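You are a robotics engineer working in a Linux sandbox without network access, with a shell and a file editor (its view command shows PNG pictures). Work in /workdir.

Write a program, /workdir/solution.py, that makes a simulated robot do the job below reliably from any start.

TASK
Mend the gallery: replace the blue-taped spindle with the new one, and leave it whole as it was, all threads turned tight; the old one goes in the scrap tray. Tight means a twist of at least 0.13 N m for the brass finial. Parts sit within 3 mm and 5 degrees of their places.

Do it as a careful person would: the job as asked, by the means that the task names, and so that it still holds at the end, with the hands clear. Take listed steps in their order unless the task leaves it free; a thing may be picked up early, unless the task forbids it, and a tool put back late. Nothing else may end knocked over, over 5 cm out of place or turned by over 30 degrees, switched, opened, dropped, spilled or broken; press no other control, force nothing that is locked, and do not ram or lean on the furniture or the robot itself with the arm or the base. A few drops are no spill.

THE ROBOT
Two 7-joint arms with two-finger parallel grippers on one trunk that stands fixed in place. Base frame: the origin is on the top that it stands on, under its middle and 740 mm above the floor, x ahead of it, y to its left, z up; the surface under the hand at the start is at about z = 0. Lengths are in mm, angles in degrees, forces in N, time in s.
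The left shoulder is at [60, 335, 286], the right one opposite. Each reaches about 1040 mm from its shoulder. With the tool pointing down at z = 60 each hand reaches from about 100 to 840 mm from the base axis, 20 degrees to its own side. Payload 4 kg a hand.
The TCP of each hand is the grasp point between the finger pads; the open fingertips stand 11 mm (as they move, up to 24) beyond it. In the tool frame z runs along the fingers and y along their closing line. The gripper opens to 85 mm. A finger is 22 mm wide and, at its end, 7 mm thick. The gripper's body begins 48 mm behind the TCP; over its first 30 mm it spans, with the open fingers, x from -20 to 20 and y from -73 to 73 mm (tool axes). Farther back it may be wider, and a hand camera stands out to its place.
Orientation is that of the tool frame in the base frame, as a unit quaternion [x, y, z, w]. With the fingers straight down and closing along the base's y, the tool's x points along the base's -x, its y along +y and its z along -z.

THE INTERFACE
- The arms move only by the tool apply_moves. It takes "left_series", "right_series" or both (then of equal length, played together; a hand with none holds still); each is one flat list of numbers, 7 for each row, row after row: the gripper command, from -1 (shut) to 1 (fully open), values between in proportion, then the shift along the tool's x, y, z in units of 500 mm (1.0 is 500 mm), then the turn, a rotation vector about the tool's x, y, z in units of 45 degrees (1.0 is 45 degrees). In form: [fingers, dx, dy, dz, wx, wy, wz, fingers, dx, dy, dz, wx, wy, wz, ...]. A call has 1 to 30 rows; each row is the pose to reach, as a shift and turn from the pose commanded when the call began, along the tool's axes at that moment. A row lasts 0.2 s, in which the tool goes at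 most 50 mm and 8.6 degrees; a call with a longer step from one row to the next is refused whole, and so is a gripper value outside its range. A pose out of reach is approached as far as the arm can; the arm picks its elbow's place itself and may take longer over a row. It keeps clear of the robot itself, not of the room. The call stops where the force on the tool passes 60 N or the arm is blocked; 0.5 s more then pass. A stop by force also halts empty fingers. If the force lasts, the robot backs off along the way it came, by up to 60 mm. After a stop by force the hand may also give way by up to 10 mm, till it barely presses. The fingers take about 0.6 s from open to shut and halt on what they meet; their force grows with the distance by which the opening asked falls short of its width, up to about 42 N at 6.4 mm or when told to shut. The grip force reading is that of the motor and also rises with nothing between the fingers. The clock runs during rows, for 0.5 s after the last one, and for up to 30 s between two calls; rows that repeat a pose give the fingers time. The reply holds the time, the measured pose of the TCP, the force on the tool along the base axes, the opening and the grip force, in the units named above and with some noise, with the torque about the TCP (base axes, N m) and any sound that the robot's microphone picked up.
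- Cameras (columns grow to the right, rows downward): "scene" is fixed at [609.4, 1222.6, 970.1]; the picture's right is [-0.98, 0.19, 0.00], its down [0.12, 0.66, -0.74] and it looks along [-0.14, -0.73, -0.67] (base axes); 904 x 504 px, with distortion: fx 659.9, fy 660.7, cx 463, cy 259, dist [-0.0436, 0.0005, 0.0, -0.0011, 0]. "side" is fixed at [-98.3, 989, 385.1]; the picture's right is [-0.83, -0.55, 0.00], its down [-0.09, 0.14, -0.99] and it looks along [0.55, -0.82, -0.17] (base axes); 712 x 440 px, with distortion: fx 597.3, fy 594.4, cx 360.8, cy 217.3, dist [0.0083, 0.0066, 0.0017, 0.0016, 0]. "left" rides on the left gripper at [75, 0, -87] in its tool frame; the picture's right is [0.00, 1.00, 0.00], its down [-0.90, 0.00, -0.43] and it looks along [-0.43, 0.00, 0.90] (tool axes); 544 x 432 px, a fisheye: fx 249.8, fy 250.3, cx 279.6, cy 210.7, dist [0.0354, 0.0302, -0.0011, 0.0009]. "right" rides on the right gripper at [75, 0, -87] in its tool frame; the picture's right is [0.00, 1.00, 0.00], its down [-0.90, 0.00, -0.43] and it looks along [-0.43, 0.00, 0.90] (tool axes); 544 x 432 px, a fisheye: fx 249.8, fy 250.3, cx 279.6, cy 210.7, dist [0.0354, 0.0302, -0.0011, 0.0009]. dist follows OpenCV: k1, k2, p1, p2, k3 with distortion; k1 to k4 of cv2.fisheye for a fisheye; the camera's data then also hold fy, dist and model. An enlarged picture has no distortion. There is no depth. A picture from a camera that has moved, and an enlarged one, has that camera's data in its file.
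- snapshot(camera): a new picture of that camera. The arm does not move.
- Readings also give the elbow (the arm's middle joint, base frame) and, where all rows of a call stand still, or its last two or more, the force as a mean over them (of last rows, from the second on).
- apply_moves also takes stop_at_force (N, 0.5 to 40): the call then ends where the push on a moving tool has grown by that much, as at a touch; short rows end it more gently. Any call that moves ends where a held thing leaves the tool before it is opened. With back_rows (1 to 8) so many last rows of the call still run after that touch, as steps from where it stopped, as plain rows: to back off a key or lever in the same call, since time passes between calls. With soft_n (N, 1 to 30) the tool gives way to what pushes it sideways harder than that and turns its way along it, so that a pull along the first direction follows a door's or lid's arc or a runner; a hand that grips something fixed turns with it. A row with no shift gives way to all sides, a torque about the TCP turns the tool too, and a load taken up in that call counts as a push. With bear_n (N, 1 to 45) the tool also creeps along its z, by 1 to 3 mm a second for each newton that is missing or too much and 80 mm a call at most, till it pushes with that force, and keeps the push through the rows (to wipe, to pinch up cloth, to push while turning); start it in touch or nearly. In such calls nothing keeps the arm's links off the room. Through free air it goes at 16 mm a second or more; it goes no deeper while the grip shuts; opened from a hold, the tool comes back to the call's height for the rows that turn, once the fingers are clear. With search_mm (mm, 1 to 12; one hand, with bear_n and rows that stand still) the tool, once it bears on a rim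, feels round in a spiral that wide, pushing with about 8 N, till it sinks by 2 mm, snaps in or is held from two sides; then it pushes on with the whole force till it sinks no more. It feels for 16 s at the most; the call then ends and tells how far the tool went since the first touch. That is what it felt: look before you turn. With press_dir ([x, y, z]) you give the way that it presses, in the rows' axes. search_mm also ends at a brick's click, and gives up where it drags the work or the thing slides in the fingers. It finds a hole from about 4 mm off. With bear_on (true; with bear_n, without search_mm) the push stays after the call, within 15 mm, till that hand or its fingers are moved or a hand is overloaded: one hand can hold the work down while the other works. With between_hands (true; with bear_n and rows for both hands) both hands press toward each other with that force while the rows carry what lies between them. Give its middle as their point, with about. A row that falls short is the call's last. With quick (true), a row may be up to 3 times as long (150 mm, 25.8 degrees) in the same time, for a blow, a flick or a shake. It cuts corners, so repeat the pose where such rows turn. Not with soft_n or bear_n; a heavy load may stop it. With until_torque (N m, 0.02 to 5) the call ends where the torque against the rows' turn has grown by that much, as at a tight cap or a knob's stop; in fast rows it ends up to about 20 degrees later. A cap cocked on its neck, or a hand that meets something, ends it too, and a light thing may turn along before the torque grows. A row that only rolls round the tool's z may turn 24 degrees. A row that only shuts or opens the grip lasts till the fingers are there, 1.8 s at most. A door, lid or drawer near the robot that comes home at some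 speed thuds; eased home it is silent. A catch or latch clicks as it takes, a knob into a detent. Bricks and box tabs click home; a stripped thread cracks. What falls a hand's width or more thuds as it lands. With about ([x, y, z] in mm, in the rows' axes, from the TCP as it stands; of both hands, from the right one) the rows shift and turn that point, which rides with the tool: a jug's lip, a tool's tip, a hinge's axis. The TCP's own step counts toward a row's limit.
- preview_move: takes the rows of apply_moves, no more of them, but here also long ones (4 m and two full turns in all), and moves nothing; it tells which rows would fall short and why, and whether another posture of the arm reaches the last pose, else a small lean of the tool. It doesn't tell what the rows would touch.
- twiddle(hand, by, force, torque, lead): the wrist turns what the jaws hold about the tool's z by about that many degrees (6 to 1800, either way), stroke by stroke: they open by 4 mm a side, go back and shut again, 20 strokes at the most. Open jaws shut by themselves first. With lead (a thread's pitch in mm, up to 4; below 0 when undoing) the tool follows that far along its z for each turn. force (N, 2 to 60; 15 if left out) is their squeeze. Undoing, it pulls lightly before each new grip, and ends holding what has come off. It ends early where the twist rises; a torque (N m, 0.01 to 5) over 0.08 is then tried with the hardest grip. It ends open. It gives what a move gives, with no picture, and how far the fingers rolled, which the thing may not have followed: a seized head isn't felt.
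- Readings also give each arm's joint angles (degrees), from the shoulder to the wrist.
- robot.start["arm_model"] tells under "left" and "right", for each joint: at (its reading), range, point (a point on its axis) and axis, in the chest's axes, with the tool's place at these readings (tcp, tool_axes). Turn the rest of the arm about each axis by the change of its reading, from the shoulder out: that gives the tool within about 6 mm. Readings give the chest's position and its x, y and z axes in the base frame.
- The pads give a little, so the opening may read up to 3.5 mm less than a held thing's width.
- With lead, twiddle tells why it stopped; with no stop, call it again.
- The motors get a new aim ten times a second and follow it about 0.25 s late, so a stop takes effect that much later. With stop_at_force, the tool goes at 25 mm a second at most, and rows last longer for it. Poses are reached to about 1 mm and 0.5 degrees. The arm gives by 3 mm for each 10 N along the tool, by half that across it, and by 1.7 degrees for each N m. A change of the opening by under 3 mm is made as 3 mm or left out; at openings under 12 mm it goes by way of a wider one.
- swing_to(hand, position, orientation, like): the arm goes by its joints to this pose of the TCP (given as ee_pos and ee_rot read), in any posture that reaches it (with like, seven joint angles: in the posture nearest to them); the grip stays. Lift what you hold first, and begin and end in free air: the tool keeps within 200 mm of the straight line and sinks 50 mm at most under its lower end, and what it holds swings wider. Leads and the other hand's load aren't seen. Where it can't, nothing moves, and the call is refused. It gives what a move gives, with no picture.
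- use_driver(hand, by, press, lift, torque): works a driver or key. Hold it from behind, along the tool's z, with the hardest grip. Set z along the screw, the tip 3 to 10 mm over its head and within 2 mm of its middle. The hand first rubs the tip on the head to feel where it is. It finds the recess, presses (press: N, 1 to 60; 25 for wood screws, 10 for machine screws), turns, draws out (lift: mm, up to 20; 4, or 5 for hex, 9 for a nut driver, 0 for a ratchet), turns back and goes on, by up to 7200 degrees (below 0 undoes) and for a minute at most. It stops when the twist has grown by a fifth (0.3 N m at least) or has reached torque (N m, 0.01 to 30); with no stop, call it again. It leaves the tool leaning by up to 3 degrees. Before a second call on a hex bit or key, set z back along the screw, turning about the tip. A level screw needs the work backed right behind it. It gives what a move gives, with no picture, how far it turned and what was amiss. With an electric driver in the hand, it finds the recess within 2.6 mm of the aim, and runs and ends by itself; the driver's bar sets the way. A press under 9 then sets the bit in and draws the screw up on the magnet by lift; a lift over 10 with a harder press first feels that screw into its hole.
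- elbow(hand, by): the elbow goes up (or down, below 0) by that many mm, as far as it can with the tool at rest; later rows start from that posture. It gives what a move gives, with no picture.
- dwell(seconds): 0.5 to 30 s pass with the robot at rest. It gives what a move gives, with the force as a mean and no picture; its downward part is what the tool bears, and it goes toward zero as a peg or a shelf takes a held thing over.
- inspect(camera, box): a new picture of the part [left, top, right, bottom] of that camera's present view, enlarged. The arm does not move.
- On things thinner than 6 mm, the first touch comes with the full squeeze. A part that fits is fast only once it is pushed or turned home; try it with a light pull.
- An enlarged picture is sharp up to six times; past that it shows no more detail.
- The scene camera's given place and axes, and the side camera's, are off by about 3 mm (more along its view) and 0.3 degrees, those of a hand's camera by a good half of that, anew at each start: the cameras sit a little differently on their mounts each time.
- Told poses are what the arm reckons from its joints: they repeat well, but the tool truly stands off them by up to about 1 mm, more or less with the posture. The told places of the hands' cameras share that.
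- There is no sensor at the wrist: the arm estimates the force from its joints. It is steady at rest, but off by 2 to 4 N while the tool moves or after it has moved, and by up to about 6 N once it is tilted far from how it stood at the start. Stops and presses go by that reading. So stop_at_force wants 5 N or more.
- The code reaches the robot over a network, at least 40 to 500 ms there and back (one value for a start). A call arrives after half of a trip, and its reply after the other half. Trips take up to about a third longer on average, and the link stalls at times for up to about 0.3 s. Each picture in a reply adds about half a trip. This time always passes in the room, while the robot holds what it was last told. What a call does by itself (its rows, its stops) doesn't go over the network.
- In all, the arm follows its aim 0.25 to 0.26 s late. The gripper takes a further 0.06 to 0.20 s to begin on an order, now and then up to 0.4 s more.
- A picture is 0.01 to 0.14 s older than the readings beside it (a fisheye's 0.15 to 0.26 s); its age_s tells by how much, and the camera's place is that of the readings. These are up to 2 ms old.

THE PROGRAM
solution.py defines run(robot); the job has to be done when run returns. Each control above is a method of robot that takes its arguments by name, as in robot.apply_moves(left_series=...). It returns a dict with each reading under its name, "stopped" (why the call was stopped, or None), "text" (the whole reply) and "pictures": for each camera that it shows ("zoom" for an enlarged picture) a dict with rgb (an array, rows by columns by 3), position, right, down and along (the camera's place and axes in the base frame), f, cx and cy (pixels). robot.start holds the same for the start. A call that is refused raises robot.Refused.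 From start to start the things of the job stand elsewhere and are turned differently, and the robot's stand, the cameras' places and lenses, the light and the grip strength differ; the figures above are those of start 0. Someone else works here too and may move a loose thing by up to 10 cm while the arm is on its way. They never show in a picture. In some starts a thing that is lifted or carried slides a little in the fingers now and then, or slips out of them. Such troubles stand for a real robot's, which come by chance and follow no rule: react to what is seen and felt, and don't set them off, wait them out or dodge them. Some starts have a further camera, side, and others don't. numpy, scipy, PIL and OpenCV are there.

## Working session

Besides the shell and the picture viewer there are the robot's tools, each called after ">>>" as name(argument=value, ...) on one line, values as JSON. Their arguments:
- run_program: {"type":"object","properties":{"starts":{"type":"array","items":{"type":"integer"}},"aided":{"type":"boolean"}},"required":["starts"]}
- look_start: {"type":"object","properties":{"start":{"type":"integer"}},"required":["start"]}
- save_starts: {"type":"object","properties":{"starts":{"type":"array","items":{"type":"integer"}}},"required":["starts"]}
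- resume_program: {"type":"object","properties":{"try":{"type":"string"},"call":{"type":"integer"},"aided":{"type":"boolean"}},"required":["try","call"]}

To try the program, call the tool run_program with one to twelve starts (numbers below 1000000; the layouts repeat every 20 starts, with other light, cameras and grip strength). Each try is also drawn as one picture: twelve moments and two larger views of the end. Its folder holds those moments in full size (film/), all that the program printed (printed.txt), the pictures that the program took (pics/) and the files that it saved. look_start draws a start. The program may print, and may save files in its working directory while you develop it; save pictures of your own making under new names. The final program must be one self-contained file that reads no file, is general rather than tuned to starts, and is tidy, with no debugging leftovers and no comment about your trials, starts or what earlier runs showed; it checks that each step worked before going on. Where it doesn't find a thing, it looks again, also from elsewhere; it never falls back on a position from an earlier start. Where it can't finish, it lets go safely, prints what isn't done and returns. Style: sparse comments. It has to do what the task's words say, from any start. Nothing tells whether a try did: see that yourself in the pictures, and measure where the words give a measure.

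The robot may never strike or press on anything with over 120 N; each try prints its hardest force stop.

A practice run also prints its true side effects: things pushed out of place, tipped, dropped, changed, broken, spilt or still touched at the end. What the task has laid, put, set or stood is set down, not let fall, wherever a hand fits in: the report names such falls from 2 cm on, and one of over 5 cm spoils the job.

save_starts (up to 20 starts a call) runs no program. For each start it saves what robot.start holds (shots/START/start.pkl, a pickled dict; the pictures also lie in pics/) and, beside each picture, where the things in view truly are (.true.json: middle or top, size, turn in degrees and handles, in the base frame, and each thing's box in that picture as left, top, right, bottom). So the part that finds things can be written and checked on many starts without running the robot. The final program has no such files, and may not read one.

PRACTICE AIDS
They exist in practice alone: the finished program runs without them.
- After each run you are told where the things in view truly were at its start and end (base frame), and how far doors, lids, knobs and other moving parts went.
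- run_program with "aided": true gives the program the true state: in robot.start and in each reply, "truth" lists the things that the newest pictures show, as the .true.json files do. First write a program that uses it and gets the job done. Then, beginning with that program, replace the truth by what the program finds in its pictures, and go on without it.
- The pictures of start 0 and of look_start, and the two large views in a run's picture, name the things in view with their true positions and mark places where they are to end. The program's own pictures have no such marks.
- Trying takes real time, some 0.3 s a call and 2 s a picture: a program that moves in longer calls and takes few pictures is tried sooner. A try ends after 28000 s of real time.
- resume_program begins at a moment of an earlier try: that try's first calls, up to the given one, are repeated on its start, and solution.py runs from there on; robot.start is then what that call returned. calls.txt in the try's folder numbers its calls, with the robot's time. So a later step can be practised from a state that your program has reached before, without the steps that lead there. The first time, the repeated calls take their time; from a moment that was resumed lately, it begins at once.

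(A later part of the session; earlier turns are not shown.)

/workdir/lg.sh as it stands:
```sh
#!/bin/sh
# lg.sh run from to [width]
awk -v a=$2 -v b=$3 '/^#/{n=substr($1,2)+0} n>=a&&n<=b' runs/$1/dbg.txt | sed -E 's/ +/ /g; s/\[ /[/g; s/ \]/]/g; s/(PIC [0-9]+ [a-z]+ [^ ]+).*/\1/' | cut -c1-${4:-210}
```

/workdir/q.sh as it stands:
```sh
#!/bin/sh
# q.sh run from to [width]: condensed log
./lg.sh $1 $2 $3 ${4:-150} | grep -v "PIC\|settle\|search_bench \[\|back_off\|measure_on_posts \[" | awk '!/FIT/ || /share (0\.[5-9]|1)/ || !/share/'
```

>>> run_program(starts=[0,2,4,6,8,10,12,14,15,16,18,19])

```text
start 0: the program ran to its end; ended at 759 s after 266 calls; force stops 0; side effects: gallery finial was dropped, not set down; picture: runs/046_start0/film.png
truly, at the start (base frame, mm): spindle middle [416.0, 390.0, 76.0], turned -180.0 degrees; spindle middle [372.0, 390.0, 76.0], turned -180.0 degrees; spindle middle [522.0, 302.0, 67.0], turned 144.0 degrees; spindle middle [284.0, 390.0, 76.0], turned -180.0 degrees; top rail middle [350.0, 390.0, 128.0], turned 180.0 degrees; brass finial middle [462.0, 390.0, 155.0], turned -180.0 degrees; brass finial middle [238.0, 390.0, 155.0], turned -180.0 degrees; blue-taped spindle middle [328.0, 390.0, 76.0], turned -180.0 degrees; scrap tray top [668.0, 390.0, 4.0], turned -179.0 degrees; broad diamond middle [375.0, 78.0, 10.0], turned -86.0 degrees; broad diamond middle [470.0, 30.0, 10.0], turned -99.0 degrees; broad diamond middle [280.0, 30.0, 10.0], turned -82.0 degrees; broad diamond middle [470.0, 125.0, 10.0], turned -83.0 degrees; parquetry leaflet middle [639.0, 10.0, 133.0], turned -90.0 degrees; broad diamond middle [280.0, 125.0, 10.0], turned -96.0 degrees; ten-sided frame middle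 [335.0, -150.0, 12.0], turned -90.0 degrees
truly, at the end (base frame, mm): spindle middle [416.0, 389.0, 76.0], turned -180.0 degrees; spindle middle [372.0, 389.0, 76.0], turned 180.0 degrees; spindle middle [562.0, 338.0, 8.0], turned 81.0 degrees; spindle middle [284.0, 389.0, 76.0], turned 180.0 degrees; top rail middle [349.0, 389.0, 128.0], turned 180.0 degrees; brass finial middle [511.0, 290.0, 13.0], turned 169.0 degrees; brass finial middle [237.0, 389.0, 155.0], turned 180.0 degrees; blue-taped spindle middle [328.0, 389.0, 76.0], turned 180.0 degrees; scrap tray top [668.0, 390.0, 4.0], turned -179.0 degrees; gallery base middle [349.0, 389.0, 77.0], turned 180.0 degrees; spindle block middle [555.0, 263.0, 11.0], turned 133.0 degrees; slim diamond middle [375.0, -378.0, 10.0], turned -86.0 degrees; broad diamond middle [470.0, 125.0, 10.0], turned -83.0 degrees; slim diamond middle [470.0, -330.0, 10.0], turned -99.0 degrees; broad diamond middle [293.0, 96.0, 10.0], turned -80.0 degrees; ten-sided frame middle [335.0, -150.0, 12.0], turned -90.0 degrees
DROP far finial [ 66. -58. 192.] #92
DROP far finial [ 42. -88. 192.] #115
DROP far finial [-109.   -3.  191.] #138
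FAILED bring far finial | the far finial slipped out of the fingers | t 542.5 #192
FAILED bring far finial | something is in the way to the far finial | t 602.4 #209
FAILED bring far finial | the far finial is not between the fingers | t 657.8 #229
FAILED bring far finial | the far finial is not between the fingers | t 705.7 #247
FAILED bring far finial | the far finial is not between the fingers | t 754.6 #265
GAVE UP far finial after 3
Stopped: the far finial is not between the fingers. Not done: test

start 2: the program ran to its end; ended at 1490 s after 547 calls; force stops 0; side effects: none; picture: runs/046_start2/film.png
truly, at the start (base frame, mm): spindle middle [366.0, 440.0, 76.0], turned -180.0 degrees; spindle middle [322.0, 440.0, 76.0], turned -180.0 degrees; spindle middle [399.0, 353.0, 67.0], turned 148.0 degrees; spindle middle [234.0, 440.0, 76.0], turned -180.0 degrees; top rail middle [300.0, 440.0, 128.0], turned 180.0 degrees; brass finial middle [412.0, 440.0, 155.0], turned -180.0 degrees; brass finial middle [188.0, 440.0, 155.0], turned -180.0 degrees; blue-taped spindle middle [278.0, 440.0, 76.0], turned -180.0 degrees; scrap tray top [619.0, 380.0, 4.0], turned -176.0 degrees; parquetry leaflet middle [589.0, 60.0, 133.0], turned -90.0 degrees; broad diamond middle [420.0, 80.0, 10.0], turned -99.0 degrees; broad diamond middle [325.0, 128.0, 10.0], turned -86.0 degrees; broad diamond middle [230.0, 80.0, 10.0], turned -82.0 degrees; ten-sided frame middle [285.0, -100.0, 12.0], turned -90.0 degrees; broad diamond middle [420.0, 175.0, 10.0], turned -83.0 degrees; gallery base middle [300.0, 440.0, 77.0], turned -180.0 degrees
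truly, at the end (base frame, mm): spindle middle [367.0, 440.0, 76.0], turned -180.0 degrees; spindle middle [323.0, 440.0, 76.0], turned 180.0 degrees; spindle middle [399.0, 353.0, 67.0], turned 148.0 degrees; spindle middle [235.0, 440.0, 76.0], turned 180.0 degrees; top rail middle [301.0, 440.0, 128.0], turned 180.0 degrees; brass finial middle [390.0, 402.0, 42.0], turned 125.0 degrees; brass finial middle [189.0, 440.0, 155.0], turned -180.0 degrees; blue-taped spindle middle [279.0, 440.0, 76.0], turned 180.0 degrees; scrap tray top [619.0, 380.0, 4.0], turned -176.0 degrees; spindle block middle [399.0, 353.0, 11.0], turned 148.0 degrees; gallery base middle [301.0, 440.0, 77.0], turned 180.0 degrees; broad diamond middle [420.0, 175.0, 10.0], turned -83.0 degrees; slim diamond middle [325.0, -328.0, 10.0], turned -86.0 degrees; broad diamond middle [325.0, 128.0, 10.0], turned -86.0 degrees; broad diamond middle [230.0, 175.0, 10.0], turned -96.0 degrees; slim diamond middle [420.0, -280.0, 10.0], turned -99.0 degrees
FAILED bring far finial | the far finial is not between the fingers | t 233.2 #86
DROP far finial [-42. -87. 192.] #109
FAILED bring far finial | the far finial is not where it should be | t 324.9 #126
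FAILED park far finial | the far finial slipped out of the fingers | t 329.4 #129
FAILED bring far finial | the far finial is held askew | t 376.6 #148
FAILED bring far finial | the far finial is held askew | t 434.2 #169
DROP far finial [ 90. -28. 192.] #201
FAILED bring far finial | something is in the way to the far finial | t 725.5 #276
FAILED bring far finial | the far finial was not found | t 904.2 #340
FAILED bring far finial | the far finial was not found | t 1089.4 #406
FAILED bring far finial | the far finial was not found | t 1280.2 #472
FAILED bring far finial | the far finial was not found | t 1486.2 #546
GAVE UP far finial after 2
Stopped: the far finial was not found. Not done: test

start 4: the program ran to its end; ended at 1214 s after 431 calls; force stops 0; side effects: star broad was pushed out of place; gallery finial was dropped, not set down; picture: runs/046_start4/film.png
truly, at the start (base frame, mm): spindle middle [416.0, 290.0, 76.0], turned -180.0 degrees; spindle middle [372.0, 290.0, 76.0], turned -180.0 degrees; spindle middle [552.0, 270.0, 67.0], turned 168.0 degrees; spindle middle [284.0, 290.0, 76.0], turned -180.0 degrees; top rail middle [350.0, 290.0, 128.0], turned 180.0 degrees; brass finial middle [462.0, 290.0, 155.0], turned -180.0 degrees; brass finial middle [238.0, 290.0, 155.0], turned -180.0 degrees; blue-taped spindle middle [328.0, 290.0, 76.0], turned -180.0 degrees; scrap tray top [663.0, 225.0, 4.0], turned -180.0 degrees; broad diamond middle [375.0, -22.0, 10.0], turned -86.0 degrees; broad diamond middle [280.0, 25.0, 10.0], turned -96.0 degrees; broad diamond middle [470.0, 25.0, 10.0], turned -83.0 degrees; broad diamond middle [280.0, -70.0, 10.0], turned -82.0 degrees; broad diamond middle [470.0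, -70.0, 10.0], turned -99.0 degrees; gallery base middle [350.0, 290.0, 77.0], turned -180.0 degrees; parquetry leaflet middle [639.0, -90.0, 133.0], turned -90.0 degrees
truly, at the end (base frame, mm): spindle middle [416.0, 291.0, 76.0], turned -180.0 degrees; spindle middle [372.0, 290.0, 76.0], turned -180.0 degrees; spindle middle [552.0, 270.0, 67.0], turned 168.0 degrees; spindle middle [284.0, 290.0, 76.0], turned -180.0 degrees; top rail middle [350.0, 290.0, 128.0], turned -180.0 degrees; brass finial middle [391.0, 79.0, 13.0], turned 50.0 degrees; brass finial middle [238.0, 290.0, 155.0], turned -180.0 degrees; blue-taped spindle middle [328.0, 290.0, 76.0], turned -180.0 degrees; scrap tray top [663.0, 225.0, 4.0], turned -180.0 degrees; gallery base middle [350.0, 290.0, 77.0], turned -180.0 degrees; spindle block middle [552.0, 270.0, 11.0], turned 168.0 degrees; ten-sided frame middle [335.0, -250.0, 12.0], turned -90.0 degrees; slim diamond middle [375.0, -478.0, 10.0], turned -86.0 degrees; slim diamond middle [470.0, -430.0, 10.0], turned -99.0 degrees; scrap tray middle [663.0, 225.0, 18.0], turned -180.0 degrees; broad diamond middle [264.0, -92.0, 10.0], turned -88.0 degrees
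DROP far finial [-34. -98.  47.] #93
DROP far finial [-58. -67. 192.] #116
DROP far finial [-77. -44. 192.] #147
DROP far finial [ 34. -98. 122.] #184
DROP far finial [ 34. -98. 144.] #207
DROP far finial [-72. -50. 192.] #230
FAILED bring far finial | something is in the way to the far finial | t 717.1 #254
DROP far finial [ 34. -98. 171.] #279
FAILED bring far finial | the far finial is held askew | t 855.5 #301
DROP far finial [-34. -98. 138.] #335
FAILED bring far finial | the far finial is held askew | t 1031.0 #363
DROP far finial [ 34. -98. 192.] #400
DROP far finial [ 52. -75. 192.] #427
CYCLES 10

start 6: the program ran to its end; ended at 610 s after 255 calls; force stops 0; side effects: none; picture: runs/046_start6/film.png
truly, at the start (base frame, mm): spindle middle [416.0, 290.0, 76.0], turned -180.0 degrees; spindle middle [372.0, 290.0, 76.0], turned -180.0 degrees; spindle middle [543.0, 353.0, 67.0], turned 176.0 degrees; spindle middle [284.0, 290.0, 76.0], turned -180.0 degrees; top rail middle [350.0, 290.0, 128.0], turned 180.0 degrees; brass finial middle [462.0, 290.0, 155.0], turned -180.0 degrees; brass finial middle [238.0, 290.0, 155.0], turned -180.0 degrees; blue-taped spindle middle [328.0, 290.0, 76.0], turned -180.0 degrees; scrap tray top [664.0, 249.0, 4.0], turned -171.0 degrees; broad diamond middle [470.0, 25.0, 10.0], turned -83.0 degrees; parquetry leaflet middle [639.0, -90.0, 133.0], turned -90.0 degrees; broad diamond middle [375.0, -22.0, 10.0], turned -86.0 degrees; broad diamond middle [470.0, -70.0, 10.0], turned -99.0 degrees; broad diamond middle [280.0, 25.0, 10.0], turned -96.0 degrees; gallery base middle [350.0, 290.0, 77.0], turned -180.0 degrees; broad diamond middle [280.0, -70.0, 10.0], turned -82.0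 degrees
truly, at the end (base frame, mm): spindle middle [415.0, 289.0, 76.0], turned -180.0 degrees; spindle middle [371.0, 289.0, 76.0], turned -180.0 degrees; spindle middle [543.0, 353.0, 67.0], turned 176.0 degrees; spindle middle [283.0, 289.0, 76.0], turned -180.0 degrees; top rail middle [349.0, 289.0, 128.0], turned 180.0 degrees; brass finial middle [718.0, 163.0, 13.0], turned 133.0 degrees; brass finial middle [237.0, 289.0, 155.0], turned 180.0 degrees; blue-taped spindle middle [327.0, 289.0, 76.0], turned -180.0 degrees; scrap tray top [719.0, 267.0, 4.0], turned -136.0 degrees; gallery base middle [349.0, 289.0, 77.0], turned 180.0 degrees; spindle block middle [543.0, 353.0, 11.0], turned 176.0 degrees; ten-sided frame middle [335.0, -250.0, 12.0], turned -90.0 degrees; slim diamond middle [375.0, -478.0, 10.0], turned -86.0 degrees; slim diamond middle [470.0, -430.0, 10.0], turned -99.0 degrees
DROP far finial [ 78. -42. 192.] #94
FAILED bring far finial | something is in the way to the far finial | t 287.3 #112
FAILED bring far finial | the far finial is held askew | t 341.9 #135
FAILED park far finial | the far finial slipped out of the fingers | t 351.1 #140
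FAILED bring far finial | the far finial was not found | t 431.8 #176
FAILED bring far finial | the far finial was not found | t 517.9 #214
FAILED bring far finial | the far finial was not found | t 603.6 #252
GAVE UP far finial after 1
Stopped: the far finial was not found. Not done: test

start 8: the program ran to its end; ended at 702 s after 281 calls; force stops 1, the hardest at 60 N; side effects: gallery finial was dropped, not set down; picture: runs/046_start8/film.png
truly, at the start (base frame, mm): spindle middle [366.0, 290.0, 76.0], turned -180.0 degrees; spindle middle [322.0, 290.0, 76.0], turned -180.0 degrees; spindle middle [504.0, 334.0, 67.0], turned -171.0 degrees; spindle middle [234.0, 290.0, 76.0], turned -180.0 degrees; top rail middle [300.0, 290.0, 128.0], turned 180.0 degrees; brass finial middle [412.0, 290.0, 155.0], turned -180.0 degrees; brass finial middle [188.0, 290.0, 155.0], turned -180.0 degrees; blue-taped spindle middle [278.0, 290.0, 76.0], turned -180.0 degrees; scrap tray top [616.0, 227.0, 4.0], turned 178.0 degrees; broad diamond middle [420.0, 25.0, 10.0], turned -83.0 degrees; broad diamond middle [325.0, -22.0, 10.0], turned -86.0 degrees; broad diamond middle [420.0, -70.0, 10.0], turned -99.0 degrees; parquetry leaflet middle [589.0, -90.0, 133.0], turned -90.0 degrees; broad diamond middle [230.0, 25.0, 10.0], turned -96.0 degrees; gallery base middle [300.0, 290.0, 77.0], turned -180.0 degrees; broad diamond middle [230.0, -70.0, 10.0], turned -82.0 degrees
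truly, at the end (base frame, mm): spindle middle [366.0, 290.0, 76.0], turned -180.0 degrees; spindle middle [322.0, 289.0, 76.0], turned -180.0 degrees; spindle middle [504.0, 334.0, 67.0], turned -171.0 degrees; spindle middle [234.0, 289.0, 76.0], turned -179.0 degrees; top rail middle [300.0, 290.0, 128.0], turned -180.0 degrees; brass finial middle [289.0, 197.0, 13.0], turned -164.0 degrees; brass finial middle [188.0, 289.0, 155.0], turned -180.0 degrees; blue-taped spindle middle [278.0, 289.0, 76.0], turned -180.0 degrees; scrap tray top [616.0, 227.0, 4.0], turned 178.0 degrees; gallery base middle [300.0, 290.0, 77.0], turned -180.0 degrees; broad diamond middle [235.0, 17.0, 10.0], turned -89.0 degrees; spindle block middle [504.0, 334.0, 11.0], turned -171.0 degrees; ten-sided frame middle [285.0, -250.0, 12.0], turned -90.0 degrees; broad diamond middle [420.0, 25.0, 10.0], turned -83.0 degrees; broad diamond middle [333.0, -34.0, 10.0], turned -75.0 degrees; slim diamond middle [420.0, -430.0, 10.0], turned -99.0 degrees
DROP far finial [-79. -41. 192.] #97
FAILED bring far finial | the far finial is not where it should be | t 337.6 #125
DROP far finial [-34. -98. 163.] #162
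FAILED bring far finial | the far finial is not between the fingers | t 501.0 #187
FAILED bring far finial | stopped in row 4 (left hand): the force on the tool passed its limit at 60 N (the readings are from after the stop); the commanded pose is now the mea | t 593.2 #221
DROP far finial [ 47. -81. 192.] #230
DROP far finial [-107.   -6.  192.] #255
FAILED bring far finial | stopped in row 1 (left hand): the arm was blocked (arm near the robot's body); the commanded pose is now the measured one | t 684.8 #259
FAILED bring far finial | stopped in row 1 (left hand): the arm was blocked (arm near the robot's body); the commanded pose is now the measured one | t 688.3 #263
FAILED bring far finial | stopped in row 1 (left hand): the arm was blocked (arm near the robot's body); the commanded pose is now the measured one | t 691.8 #267
FAILED bring far finial | stopped in row 1 (left hand): the arm was blocked (arm near the robot's body); the commanded pose is now the measured one | t 695.3 #271
FAILED bring far finial | stopped in row 1 (left hand): the arm was blocked (arm near the robot's body); the commanded pose is now the measured one | t 698.8 #275
GAVE UP far finial after 5
Stopped: stopped in row 1 (left hand): the arm was blocked (arm near the robot's body); the commanded pose is now the measured one. Not done: test
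FAILED stand  | stopped in row 1 (left hand): the arm was blocked (arm near the robot's body); the commanded pose is now the measured one | t 702.4 #279

start 10: the program ran to its end; ended at 870 s after 371 calls; force stops 0; side effects: gallery finial was dropped, not set down; picture: runs/046_start10/film.png
truly, at the start (base frame, mm): spindle middle [416.0, 290.0, 76.0], turned -180.0 degrees; spindle middle [372.0, 290.0, 76.0], turned -180.0 degrees; spindle middle [525.0, 217.0, 67.0], turned 170.0 degrees; spindle middle [284.0, 290.0, 76.0], turned -180.0 degrees; top rail middle [350.0, 290.0, 128.0], turned 180.0 degrees; brass finial middle [462.0, 290.0, 155.0], turned -180.0 degrees; brass finial middle [238.0, 290.0, 155.0], turned -180.0 degrees; blue-taped spindle middle [328.0, 290.0, 76.0], turned -180.0 degrees; scrap tray top [683.0, 277.0, 4.0], turned -177.0 degrees; broad diamond middle [375.0, -22.0, 10.0], turned -86.0 degrees; broad diamond middle [280.0, 25.0, 10.0], turned -96.0 degrees; broad diamond middle [470.0, 25.0, 10.0], turned -83.0 degrees; broad diamond middle [280.0, -70.0, 10.0], turned -82.0 degrees; broad diamond middle [470.0, -70.0, 10.0], turned -99.0 degrees; gallery base middle [350.0, 290.0, 77.0], turned -180.0 degrees; parquetry leaflet middle [639.0, -90.0, 133.0], turned -90.0 degrees
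truly, at the end (base frame, mm): spindle middle [416.0, 290.0, 76.0], turned 180.0 degrees; spindle middle [371.0, 290.0, 76.0], turned -180.0 degrees; spindle middle [525.0, 217.0, 67.0], turned 170.0 degrees; spindle middle [283.0, 291.0, 76.0], turned -180.0 degrees; top rail middle [349.0, 290.0, 128.0], turned 180.0 degrees; brass finial middle [378.0, 71.0, 13.0], turned 18.0 degrees; brass finial middle [237.0, 290.0, 155.0], turned 180.0 degrees; blue-taped spindle middle [327.0, 291.0, 76.0], turned -180.0 degrees; scrap tray top [683.0, 277.0, 4.0], turned -177.0 degrees; gallery base middle [349.0, 290.0, 77.0], turned 180.0 degrees; spindle block middle [525.0, 217.0, 11.0], turned 170.0 degrees; ten-sided frame middle [335.0, -250.0, 12.0], turned -90.0 degrees; slim diamond middle [375.0, -478.0, 10.0], turned -86.0 degrees; slim diamond middle [470.0, -430.0, 10.0], turned -99.0 degrees; scrap tray middle [683.0, 277.0, 18.0], turned -177.0 degrees
DROP far finial [ 34. -98. 130.] #92
DROP far finial [-58. -68. 192.] #116
DROP far finial [ 75. -46. 192.] #139
FAILED bring far finial | the far finial slipped out of the fingers | t 391.6 #160
FAILED bring far finial | the far finial is held askew | t 431.8 #177
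DROP far finial [-101.  -14.  192.] #209
FAILED bring far finial | the far finial is held askew | t 594.3 #242
FAILED bring far finial | the far finial is held askew | t 656.9 #272
FAILED bring far finial | the far finial is held askew | t 721.7 #302
FAILED bring far finial | the far finial is held askew | t 785.4 #332
FAILED bring far finial | the far finial is held askew | t 850.3 #362
GAVE UP far finial after 4
Stopped: the far finial is held askew. Not done: test

start 12: the program ran to its end; ended at 1069 s after 411 calls; force stops 0; side effects: gallery finial was dropped, not set down; picture: runs/046_start12/film.png
truly, at the start (base frame, mm): spindle middle [416.0, 290.0, 76.0], turned -180.0 degrees; spindle middle [372.0, 290.0, 76.0], turned -180.0 degrees; spindle middle [550.0, 336.0, 67.0], turned -176.0 degrees; spindle middle [284.0, 290.0, 76.0], turned -180.0 degrees; top rail middle [350.0, 290.0, 128.0], turned 180.0 degrees; brass finial middle [462.0, 290.0, 155.0], turned -180.0 degrees; brass finial middle [238.0, 290.0, 155.0], turned -180.0 degrees; blue-taped spindle middle [328.0, 290.0, 76.0], turned -180.0 degrees; scrap tray top [658.0, 245.0, 4.0], turned -177.0 degrees; broad diamond middle [375.0, -22.0, 10.0], turned -86.0 degrees; broad diamond middle [280.0, 25.0, 10.0], turned -96.0 degrees; broad diamond middle [470.0, 25.0, 10.0], turned -83.0 degrees; broad diamond middle [280.0, -70.0, 10.0], turned -82.0 degrees; broad diamond middle [470.0, -70.0, 10.0], turned -99.0 degrees; gallery base middle [350.0, 290.0, 77.0], turned -180.0 degrees; parquetry leaflet middle [639.0, -90.0, 133.0], turned -90.0 degrees
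truly, at the end (base frame, mm): spindle middle [415.0, 290.0, 76.0], turned -180.0 degrees; spindle middle [371.0, 290.0, 76.0], turned -180.0 degrees; spindle middle [550.0, 336.0, 67.0], turned -176.0 degrees; spindle middle [283.0, 289.0, 76.0], turned -180.0 degrees; top rail middle [349.0, 289.0, 128.0], turned -180.0 degrees; brass finial middle [380.0, 69.0, 13.0], turned -3.0 degrees; brass finial middle [237.0, 289.0, 155.0], turned -180.0 degrees; blue-taped spindle middle [327.0, 289.0, 76.0], turned -180.0 degrees; scrap tray top [658.0, 245.0, 4.0], turned -177.0 degrees; gallery base middle [349.0, 289.0, 77.0], turned -180.0 degrees; spindle block middle [550.0, 336.0, 11.0], turned -176.0 degrees; ten-sided frame middle [335.0, -250.0, 12.0], turned -90.0 degrees; slim diamond middle [375.0, -478.0, 10.0], turned -86.0 degrees; slim diamond middle [470.0, -430.0, 10.0], turned -99.0 degrees; scrap tray middle [658.0, 245.0, 18.0], turned -177.0 degrees
DROP far finial [ 41. -89. 192.] #90
DROP far finial [ 34. -98. 167.] #115
DROP far finial [-34. -98. 125.] #138
DROP far finial [-34. -98. 190.] #161
DROP far finial [-34. -98. 129.] #184
FAILED bring far finial | the far finial is not between the fingers | t 542.4 #201
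DROP far finial [ 43. -86. 192.] #226
DROP far finial [-106.   -7.  192.] #249
FAILED bring far finial | the far finial is held askew | t 738.1 #278
FAILED bring far finial | the far finial is held askew | t 817.6 #310
FAILED bring far finial | the far finial is held askew | t 893.5 #341
FAILED bring far finial | the far finial is held askew | t 968.6 #371
FAILED bring far finial | the far finial is held askew | t 1046.2 #402
GAVE UP far finial after 7
Stopped: the far finial is held askew. Not done: test

start 14: the program ran to its end; ended at 1270 s after 471 calls; force stops 1, the hardest at 60 N; side effects: gallery finial was dropped, not set down; picture: runs/046_start14/film.png
truly, at the start (base frame, mm): spindle middle [366.0, 290.0, 76.0], turned -180.0 degrees; spindle middle [322.0, 290.0, 76.0], turned -180.0 degrees; spindle middle [496.0, 355.0, 67.0], turned -175.0 degrees; spindle middle [234.0, 290.0, 76.0], turned -180.0 degrees; top rail middle [300.0, 290.0, 128.0], turned 180.0 degrees; brass finial middle [412.0, 290.0, 155.0], turned -180.0 degrees; brass finial middle [188.0, 290.0, 155.0], turned -180.0 degrees; blue-taped spindle middle [278.0, 290.0, 76.0], turned -180.0 degrees; scrap tray top [619.0, 238.0, 4.0], turned -175.0 degrees; broad diamond middle [420.0, 25.0, 10.0], turned -83.0 degrees; broad diamond middle [325.0, -22.0, 10.0], turned -86.0 degrees; broad diamond middle [420.0, -70.0, 10.0], turned -99.0 degrees; parquetry leaflet middle [589.0, -90.0, 133.0], turned -90.0 degrees; broad diamond middle [230.0, 25.0, 10.0], turned -96.0 degrees; spindle block middle [496.0, 355.0, 11.0], turned -175.0 degrees; broad diamond middle [230.0, -70.0, 10.0], turned -82.0 degrees
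truly, at the end (base frame, mm): spindle middle [365.0, 290.0, 76.0], turned 180.0 degrees; spindle middle [321.0, 290.0, 76.0], turned -180.0 degrees; spindle middle [496.0, 355.0, 67.0], turned -175.0 degrees; spindle middle [233.0, 290.0, 76.0], turned -180.0 degrees; top rail middle [299.0, 290.0, 128.0], turned 180.0 degrees; brass finial middle [329.0, 73.0, 13.0], turned 180.0 degrees; brass finial middle [187.0, 290.0, 155.0], turned -180.0 degrees; blue-taped spindle middle [277.0, 290.0, 76.0], turned -180.0 degrees; scrap tray top [619.0, 238.0, 4.0], turned -175.0 degrees; gallery base middle [299.0, 290.0, 77.0], turned 180.0 degrees; spindle block middle [496.0, 355.0, 11.0], turned -175.0 degrees; ten-sided frame middle [285.0, -250.0, 12.0], turned -90.0 degrees; scrap tray middle [619.0, 238.0, 18.0], turned -175.0 degrees; slim diamond middle [420.0, -430.0, 10.0], turned -99.0 degrees; slim diamond middle [325.0, -478.0, 10.0], turned -86.0 degrees
DROP far finial [-95. -22. 192.] #95
FAILED bring far finial | the far finial is held askew | t 346.8 #122
DROP far finial [ 60. -64. 192.] #159
DROP far finial [ 79. -42. 192.] #186
FAILED bring far finial | the far finial is held askew | t 565.2 #206
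DROP far finial [-62. -63. 192.] #238
FAILED bring far finial | the far finial is not where it should be | t 710.0 #260
FAILED bring far finial | the far finial is held askew | t 782.8 #290
FAILED bring far finial | a pose is out of reach | t 868.9 #321
DROP far finial [ 34. -98. 112.] #329
FAILED bring far finial | the far finial is held askew | t 966.7 #358
FAILED bring far finial | a pose is out of reach | t 1065.7 #395
DROP far finial [104. -11. 192.] #404
FAILED bring far finial | the far finial is held askew | t 1150.7 #426
FAILED bring far finial | stopped in row 4 (left hand): the force on the tool passed its limit at 60 N (the readings are from after the stop); the commanded pose is now the mea | t 1237.3 #457
CYCLES 9

start 15: the program ran to its end; ended at 1010 s after 408 calls; force stops 0; side effects: star broad was pushed out of place; gallery finial was dropped, not set down; picture: runs/046_start15/film.png
truly, at the start (base frame, mm): spindle middle [416.0, 290.0, 76.0], turned -180.0 degrees; spindle middle [372.0, 290.0, 76.0], turned -180.0 degrees; spindle middle [497.0, 206.0, 67.0], turned -178.0 degrees; spindle middle [284.0, 290.0, 76.0], turned -180.0 degrees; top rail middle [350.0, 290.0, 128.0], turned 180.0 degrees; brass finial middle [462.0, 290.0, 155.0], turned -180.0 degrees; brass finial middle [238.0, 290.0, 155.0], turned -180.0 degrees; blue-taped spindle middle [328.0, 290.0, 76.0], turned -180.0 degrees; scrap tray top [671.0, 282.0, 4.0], turned 172.0 degrees; gallery base middle [350.0, 290.0, 77.0], turned -180.0 degrees; broad diamond middle [375.0, -22.0, 10.0], turned -86.0 degrees; broad diamond middle [280.0, 25.0, 10.0], turned -96.0 degrees; spindle block middle [497.0, 206.0, 11.0], turned -178.0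 degrees; broad diamond middle [470.0, 25.0, 10.0], turned -83.0 degrees; broad diamond middle [280.0, -70.0, 10.0], turned -82.0 degrees; broad diamond middle [470.0, -70.0, 10.0], turned -99.0 degrees
truly, at the end (base frame, mm): spindle middle [415.0, 290.0, 76.0], turned 180.0 degrees; spindle middle [371.0, 290.0, 76.0], turned -180.0 degrees; spindle middle [497.0, 206.0, 67.0], turned -178.0 degrees; spindle middle [283.0, 290.0, 76.0], turned -180.0 degrees; top rail middle [349.0, 290.0, 128.0], turned 180.0 degrees; brass finial middle [445.0, 218.0, 13.0], turned 25.0 degrees; brass finial middle [237.0, 290.0, 155.0], turned 180.0 degrees; blue-taped spindle middle [327.0, 290.0, 76.0], turned -180.0 degrees; scrap tray top [671.0, 282.0, 4.0], turned 172.0 degrees; gallery base middle [349.0, 290.0, 77.0], turned 180.0 degrees; spindle block middle [497.0, 206.0, 11.0], turned -178.0 degrees; ten-sided frame middle [335.0, -251.0, 12.0], turned -90.0 degrees; slim diamond middle [375.0, -478.0, 10.0], turned -86.0 degrees; slim diamond middle [470.0, -430.0, 10.0], turned -99.0 degrees; scrap tray middle [671.0, 282.0, 18.0], turned 172.0 degrees
DROP far finial [-49. -79. 192.] #94
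FAILED bring far finial | the far finial slipped out of the fingers | t 283.6 #116
FAILED bring far finial | the far finial is held askew | t 437.7 #173
DROP far finial [-34. -98. 123.] #205
DROP far finial [-100.  -15.  192.] #231
FAILED bring far finial | the far finial is held askew | t 640.6 #256
DROP far finial [ 34. -98. 175.] #289
DROP far finial [ 84. -35. 192.] #316
FAILED bring far finial | something is in the way to the far finial | t 837.4 #334
FAILED bring far finial | the far finial is held askew | t 892.1 #355
FAILED bring far finial | the far finial slipped out of the fingers | t 961.2 #385
FAILED bring far finial | the far finial lies out of reach | t 983.6 #396
FAILED bring far finial | the far finial lies out of reach | t 1005.9 #407
GAVE UP far finial after 5
Stopped: the far finial lies out of reach. Not done: test

start 16: the program ran to its end; ended at 378 s after 155 calls; force stops 0; side effects: none; picture: runs/046_start16/film.png
truly, at the start (base frame, mm): spindle middle [416.0, 290.0, 76.0], turned -180.0 degrees; spindle middle [372.0, 290.0, 76.0], turned -180.0 degrees; spindle middle [548.0, 264.0, 67.0], turned 178.0 degrees; spindle middle [284.0, 290.0, 76.0], turned -180.0 degrees; top rail middle [350.0, 290.0, 128.0], turned 180.0 degrees; brass finial middle [462.0, 290.0, 155.0], turned -180.0 degrees; brass finial middle [238.0, 290.0, 155.0], turned -180.0 degrees; blue-taped spindle middle [328.0, 290.0, 76.0], turned -180.0 degrees; scrap tray top [674.0, 283.0, 4.0], turned 175.0 degrees; gallery base middle [350.0, 290.0, 77.0], turned -180.0 degrees; broad diamond middle [375.0, -22.0, 10.0], turned -86.0 degrees; broad diamond middle [280.0, 25.0, 10.0], turned -96.0 degrees; broad diamond middle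 [470.0, 25.0, 10.0], turned -83.0 degrees; broad diamond middle [280.0, -70.0, 10.0], turned -82.0 degrees; broad diamond middle [470.0, -70.0, 10.0], turned -99.0 degrees; parquetry leaflet middle [639.0, -90.0, 133.0], turned -90.0 degrees
truly, at the end (base frame, mm): spindle middle [416.0, 290.0, 76.0], turned -180.0 degrees; spindle middle [373.0, 290.0, 76.0], turned -180.0 degrees; spindle middle [548.0, 264.0, 67.0], turned 178.0 degrees; spindle middle [285.0, 290.0, 76.0], turned -180.0 degrees; top rail middle [350.0, 290.0, 128.0], turned -180.0 degrees; brass finial middle [128.0, 324.0, 13.0], turned -105.0 degrees; brass finial middle [238.0, 290.0, 155.0], turned -180.0 degrees; blue-taped spindle middle [329.0, 290.0, 76.0], turned -180.0 degrees; scrap tray top [674.0, 283.0, 4.0], turned 175.0 degrees; gallery base middle [350.0, 290.0, 77.0], turned -180.0 degrees; spindle block middle [548.0, 264.0, 11.0], turned 178.0 degrees; ten-sided frame middle [335.0, -250.0, 12.0], turned -90.0 degrees; slim diamond middle [375.0, -478.0, 10.0], turned -86.0 degrees; slim diamond middle [470.0, -430.0, 10.0], turned -99.0 degrees; scrap tray middle [674.0, 283.0, 18.0], turned 175.0 degrees
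DROP far finial [-119.    2.  165.] #91
FAILED bring far finial | the far finial lies out of reach | t 295.8 #110
FAILED bring far finial | the far finial lies out of reach | t 315.6 #121
FAILED bring far finial | the far finial lies out of reach | t 335.5 #132
FAILED bring far finial | the far finial lies out of reach | t 355.3 #143
FAILED bring far finial | the far finial lies out of reach | t 375.4 #154
GAVE UP far finial after 1
Stopped: the far finial lies out of reach. Not done: test

start 18: the program ran to its end; ended at 500 s after 188 calls; force stops 0; side effects: none; picture: runs/046_start18/film.png
truly, at the start (base frame, mm): spindle middle [416.0, 290.0, 76.0], turned -180.0 degrees; spindle middle [372.0, 290.0, 76.0], turned -180.0 degrees; spindle middle [565.0, 276.0, 67.0], turned -172.0 degrees; spindle middle [284.0, 290.0, 76.0], turned -180.0 degrees; top rail middle [350.0, 290.0, 128.0], turned 180.0 degrees; brass finial middle [462.0, 290.0, 155.0], turned -180.0 degrees; brass finial middle [238.0, 290.0, 155.0], turned -180.0 degrees; blue-taped spindle middle [328.0, 290.0, 76.0], turned -180.0 degrees; scrap tray top [683.0, 224.0, 4.0], turned -177.0 degrees; broad diamond middle [375.0, -22.0, 10.0], turned -86.0 degrees; broad diamond middle [470.0, 25.0, 10.0], turned -83.0 degrees; broad diamond middle [280.0, 25.0, 10.0], turned -96.0 degrees; broad diamond middle [470.0, -70.0, 10.0], turned -99.0 degrees; broad diamond middle [280.0, -70.0, 10.0], turned -82.0 degrees; parquetry leaflet middle [639.0, -90.0, 133.0], turned -90.0 degrees; gallery base middle [350.0, 290.0, 77.0], turned -180.0 degrees
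truly, at the end (base frame, mm): spindle middle [416.0, 289.0, 76.0], turned -180.0 degrees; spindle middle [373.0, 289.0, 76.0], turned -180.0 degrees; spindle middle [565.0, 276.0, 67.0], turned -172.0 degrees; spindle middle [284.0, 289.0, 76.0], turned -180.0 degrees; top rail middle [351.0, 289.0, 128.0], turned 180.0 degrees; brass finial middle [382.0, 75.0, 13.0], turned 8.0 degrees; brass finial middle [239.0, 289.0, 155.0], turned -180.0 degrees; blue-taped spindle middle [328.0, 289.0, 76.0], turned -180.0 degrees; scrap tray top [683.0, 224.0, 4.0], turned -177.0 degrees; gallery base middle [351.0, 289.0, 77.0], turned 180.0 degrees; spindle block middle [565.0, 276.0, 11.0], turned -172.0 degrees; ten-sided frame middle [335.0, -250.0, 12.0], turned -90.0 degrees; slim diamond middle [375.0, -478.0, 10.0], turned -86.0 degrees; slim diamond middle [470.0, -430.0, 10.0], turned -99.0 degrees
DROP far finial [ 77. -44. 192.] #93
FAILED bring far finial | the far finial is not between the fingers | t 286.2 #112
FAILED bring far finial | something is in the way to the far finial | t 335.9 #129
FAILED bring far finial | something is in the way to the far finial | t 382.1 #145
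FAILED bring far finial | something is in the way to the far finial | t 428.9 #161
FAILED bring far finial | the far finial is held askew | t 479.4 #179
GAVE UP far finial after 1
Stopped: the far finial is held askew. Not done: test

start 19: the program ran to its end; ended at 1026 s after 392 calls; force stops 1, the hardest at 94 N; side effects: gallery finial was dropped, not set down; picture: runs/046_start19/film.png
truly, at the start (base frame, mm): spindle middle [416.0, 290.0, 76.0], turned -180.0 degrees; spindle middle [372.0, 290.0, 76.0], turned -180.0 degrees; spindle middle [482.0, 216.0, 67.0], turned -177.0 degrees; spindle middle [284.0, 290.0, 76.0], turned -180.0 degrees; top rail middle [350.0, 290.0, 128.0], turned 180.0 degrees; brass finial middle [462.0, 290.0, 155.0], turned -180.0 degrees; brass finial middle [238.0, 290.0, 155.0], turned -180.0 degrees; blue-taped spindle middle [328.0, 290.0, 76.0], turned -180.0 degrees; scrap tray top [678.0, 251.0, 4.0], turned -179.0 degrees; gallery base middle [350.0, 290.0, 77.0], turned -180.0 degrees; broad diamond middle [375.0, -22.0, 10.0], turned -86.0 degrees; broad diamond middle [280.0, 25.0, 10.0], turned -96.0 degrees; broad diamond middle [470.0, 25.0, 10.0], turned -83.0 degrees; broad diamond middle [280.0, -70.0, 10.0], turned -82.0 degrees; broad diamond middle [470.0, -70.0, 10.0], turned -99.0 degrees; spindle block middle [482.0, 216.0, 11.0], turned -177.0 degrees
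truly, at the end (base frame, mm): spindle middle [416.0, 290.0, 76.0], turned -180.0 degrees; spindle middle [372.0, 290.0, 76.0], turned -180.0 degrees; spindle middle [482.0, 216.0, 67.0], turned -177.0 degrees; spindle middle [284.0, 290.0, 76.0], turned -180.0 degrees; top rail middle [350.0, 290.0, 128.0], turned -180.0 degrees; brass finial middle [379.0, 70.0, 13.0], turned -2.0 degrees; brass finial middle [238.0, 289.0, 155.0], turned -180.0 degrees; blue-taped spindle middle [328.0, 290.0, 76.0], turned -180.0 degrees; scrap tray top [678.0, 251.0, 4.0], turned -179.0 degrees; gallery base middle [350.0, 290.0, 77.0], turned -180.0 degrees; spindle block middle [482.0, 216.0, 11.0], turned -177.0 degrees; ten-sided frame middle [335.0, -250.0, 12.0], turned -90.0 degrees; slim diamond middle [375.0, -478.0, 10.0], turned -86.0 degrees; slim diamond middle [470.0, -430.0, 10.0], turned -99.0 degrees; scrap tray middle [678.0, 251.0, 18.0], turned -179.0 degrees
DROP far finial [111.  -3. 182.] #93
DROP far finial [ 34. -98. 137.] #117
DROP far finial [-108.   -5.  192.] #143
FAILED bring far finial | the far finial is held askew | t 451.0 #166
FAILED bring far finial | stopped in row 4 (left hand): the force on the tool passed its limit at 94 N (the readings are from after the stop); the commanded pose is now the mea | t 528.6 #196
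DROP far finial [-86. -33. 192.] #205
DROP far finial [ 87. -31. 192.] #241
FAILED bring far finial | the far finial is held askew | t 719.3 #262
FAILED bring far finial | the far finial is held askew | t 789.7 #292
FAILED bring far finial | the far finial is held askew | t 859.9 #322
FAILED bring far finial | the far finial is held askew | t 932.5 #353
FAILED bring far finial | the far finial is held askew | t 1004.0 #383
GAVE UP far finial after 6
Stopped: the far finial is held askew. Not done: test
```

```bash
cd /workdir; ./q.sh 046_start12 249 312 175 | grep -v "FIT.*pose_at_rest.*share 0.[5-7]" | cut -c1-175 | head -70
```

```text
#249 658.4 finial_test/cycle/deliver/release [244.3 282.3 230.2] e [-0.4 -0.2 0.2] yaw -6.2 [-8.1 1.1] F [-1.2, -1.1, -0.4] Mz -0.18 w 85.1 0.0 j [38 -5 23 127 1 66 -9] 
DROP far finial [-106. -7. 192.] #249
 FIT 175 finial_test/cycle/search_bench/pose_at_rest FINIAL [437.53 161.24 11.] d [1.47 -0.26 0.] rot [0. -0. -4.83] share 0.95
 FIT 176 finial_test/cycle/search_bench/pose_at_rest FINIAL [437.54 161.23 11.] d [-0.97 1.31 0.] rot [0. 0. 5.16] share 0.95
 FIT 181 finial_test/cycle/search_bench/pose_at_rest FINIAL [436.95 160.48 8.61] d [-0.58 -0.76 -2.39] rot [2.7 8.4 -0.8] share 0.98
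 FIT 182 finial_test/cycle/search_bench/pose_at_rest FINIAL [436.96 160.5 8.54] d [-0.58 -0.74 -2.46] rot [2.73 8.37 -0.79] share 0.98
 FIT 185 finial_test/cycle/pick_up/spare_in SPINDLE [550.64 334.52 14.] d [0.64 0.52 0.] rot [0. 0. 0.] share 0.67
#267 PREVIEW left hand would fall short: row 23, 24, 25, 26, 27, 28 (row 23: joint 6, 7 at its end (1 is at the shoulder); short by 1.0 mm and 6.0 degrees; another posture o
#268 PREVIEW left hand would fall short: row 25, 26, 27 (row 25: joint 6, 7 at its end (1 is at the shoulder); short by 1.0 mm and 8.0 degrees; another posture of the arm re
#269 PREVIEW left hand would fall short: row 13, 14, 15, 16 (row 13: joint 6, 7 at its end (1 is at the shoulder); short by 1.0 mm and 17.0 degrees; another posture of the a
#270 PREVIEW left hand would fall short: row 25, 26, 27, 28, 29, 30 (row 25: joint 6, 7 at its end (1 is at the shoulder); short by 1.0 mm and 7.0 degrees; another posture o
#271 PREVIEW every row is in reach
#272 720.5 finial_test/cycle/pick_up/reach_in [421.4 145.2 216.] e [-0.4 -0.3 1.] yaw 45.2 [-10.4 -10.2] F [-0.5, -0.9, -0.3] Mz -0.1 w 37.6 0.1 j [63 41 77 99 -46 89 -21] 
#274 731.8 finial_test/cycle/pick_up/reach_in/feel [421.8 145.9 27.1] e [-0. 0.4 0.1] yaw 45.2 [-10.4 -10.2] F [-1.0, -1.6, 1.9] Mz 0.15 w 37.6 0.2 j [55 58 62 110 -66 72 -6] 
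#276 734.4 finial_test/cycle/pick_up/take_off_bench/take/grip [421.8 145.8 27.3] e [-0. 0.3 0.3] yaw 45.2 [-10.4 -10.2] F [-0.8, -1.7, 1.9] Mz 0.14 w 25.6 29.9 j [55 58 63 110
 FIT 186 finial_test/cycle/pick_up/take_off_bench/take FINIAL [437.74 161.56 11.] d [0.21 0.32 0.] rot [0. -0. 0.04] share 0.74
FAILED bring far finial | the far finial is held askew | t 738.1 #278
#279 739.9 finial_test/cycle/straighten/swing [421.3 144.6 350.6] e [-0.5 -0.9 0.6] yaw 45.2 [-10.4 -10.2] F [0.2, -1.1, -1.0] Mz -0.05 w 25.6 29.9 j [64 32 80 81 -39 105 -33]
#280 SWING 744.7 [4.4, 2.6, 5.9, 94.9, -0.2, 82.7, 1.2] None
#281 747.0 finial_test/cycle/park/reserve_spot [330.3 199.3 259.8] e [-0.4 -0.4 -0.2] yaw -0.5 [0.3 -0.1] F [-0.8, -0.5, 1.0] Mz 0.03 w 25.6 29.5 j [18 2 -8 114 0 64 -26] 
#283 752.1 finial_test/cycle/park/hover [380.4 81. 73.] e [-0.4 -0.9 0.1] yaw -90.5 [0.3 0.2] F [-1.0, -1.1, -1.0] Mz 0.11 w 25.6 29.2 j [23 35 -21 112 20 36 33] 
 FIT 188 finial_test/cycle/park/check_load FINIAL [380.24 55.77 60.84] d [0.24 0.56 -2.02] rot [3.25 -0.03 -0.04] share 0.88
 FIT 189 finial_test/cycle/park/check_load FINIAL [380.24 55.77 60.79] d [0.22 -0.2 -0.3] rot [-0.62 0. -0.04] share 0.87
 FIT 190 finial_test/cycle/park/check_load FINIAL [380.24 55.75 60.95] d [0.25 1.18 -3.74] rot [7.07 -0.06 -0.01] share 0.87
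 FIT 191 finial_test/cycle/park/check_load FINIAL [380.25 55.8 60.66] d [0.2 -1.56 2.12] rot [-6.43 0.05 -0.08] share 0.87
 FIT 192 finial_test/cycle/park/check_load FINIAL [380.23 55.7 61.18] d [0.27 1.86 -6.32] rot [12.71 -0.11 0.05] share 0.88
 MOVED False [25.8 0.2 10.1] slant -99.5 hold [25.8 0.2 10.1]
#285 754.3 finial_test/cycle/park [380.5 81.1 73.2] e [-0.3 -0.8 0.3] yaw -90.4 [0.3 0.2] F [-0.9, -1.1, -1.1] Mz 0.11 w 25.6 30.1 j [23 35 -21 112 20 37 33] 
#286 758.0 finial_test/cycle/park/set_down/feel [379.9 80.9 27.8] e [-0.9 -1. -0.] yaw -90.4 [0.3 0.2] F [-0.4, -1.3, 1.5] Mz -0.02 w 25.6 29.8 j [26 40 -18 114 24 29 30] stop
#287 759.3 finial_test/cycle/park/set_down/let_go/grip [380. 81. 27.8] e [-0.8 -0.9 -0.] yaw -90.4 [0.3 0.2] F [0.3, -1.2, 0.7] Mz -0.02 w 38.4 0.1 j [26 40 -17 114 24 29 30] 
#288 760.9 finial_test/cycle/park/set_down/let_go [380.5 81.3 73.3] e [-0.3 -0.6 0.5] yaw -90.4 [0.3 0.2] F [-0.5, -0.5, -0.6] Mz -0.06 w 38.4 0.1 j [23 35 -21 112 21 36 33] 
 FIT 193 finial_test/cycle/search_bench/pose_at_rest FINIAL [379.46 49.88 11.] d [-0.54 -0.7 0.] rot [-0. -0. -0.95] share 0.99
 FIT 199 finial_test/cycle/search_bench/pose_at_rest FINIAL [379.54 50.06 10.9] d [0.07 0.18 -0.1] rot [2.29 -14.19 -1.69] share 1.00
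 FIT 200 finial_test/cycle/search_bench/pose_at_rest FINIAL [376. 75.82 -7.38] d [-4.5 0.05 -7.38] rot [0.39 8.39 2.81] share 0.92
 FIT 205 finial_test/cycle/pick_up/spare_in SPINDLE [553.78 338.92 14.] d [-0.22 -1.08 0.] rot [0. 0. 0.] share 0.88
#298 PREVIEW left hand would fall short: row 12, 13 (row 12: joint 6, 7 at its end (1 is at the shoulder); short by 1.0 mm and 12.0 degrees; another posture of the arm reach
#299 PREVIEW left hand would fall short: row 11, 12 (row 11: joint 6, 7 at its end (1 is at the shoulder); short by 1.0 mm and 17.0 degrees; another posture of the arm reach
#300 PREVIEW left hand would fall short: row 13, 14 (row 13: joint 6, 7 at its end (1 is at the shoulder); short by 1.0 mm and 21.0 degrees; another posture of the arm reach
#301 PREVIEW left hand would fall short: row 14, 19 (row 14: joint 6, 7 at its end (1 is at the shoulder); short by 1.0 mm and 9.0 degrees; another posture of the arm reache
#302 PREVIEW every row is in reach
#303 795.2 finial_test/cycle/pick_up/reach_in [378.5 70.9 294.8] e [-1.3 -1.2 -0.2] yaw -91.3 [0.3 14.8] F [0.3, -0.7, 1.5] Mz 0.06 w 37.6 0.0 j [31 24 -24 82 18 88 35] 
#306 811.3 finial_test/cycle/pick_up/reach_in/feel [379.3 71.6 26.8] e [-0.5 -0.5 -0.2] yaw -91.3 [0.3 14.8] F [0.0, -0.6, 0.9] Mz -0.02 w 37.6 0.1 j [36 46 -17 102 30 49 20] 
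#308 813.9 finial_test/cycle/pick_up/take_off_bench/take/grip [379.4 71.6 27.1] e [-0.4 -0.5 0.1] yaw -91.4 [0.4 14.7] F [0.1, -0.6, 0.7] Mz -0.02 w 25.6 30.1 j [36 46 -17 102
 FIT 206 finial_test/cycle/pick_up/take_off_bench/take FINIAL [378.75 49.39 11.] d [-0.72 -0.49 0.] rot [0. 0. 0.16] share 0.81
FAILED bring far finial | the far finial is held askew | t 817.6 #310
#311 821.6 finial_test/cycle/park/reserve_spot [330.4 199.4 259.6] e [-0.3 -0.3 -0.4] yaw -0.3 [0.2 0.2] F [-0.8, -0.5, -0.3] Mz 0.06 w 25.6 30.0 j [19 2 -7 113 1 64 -26] 
```

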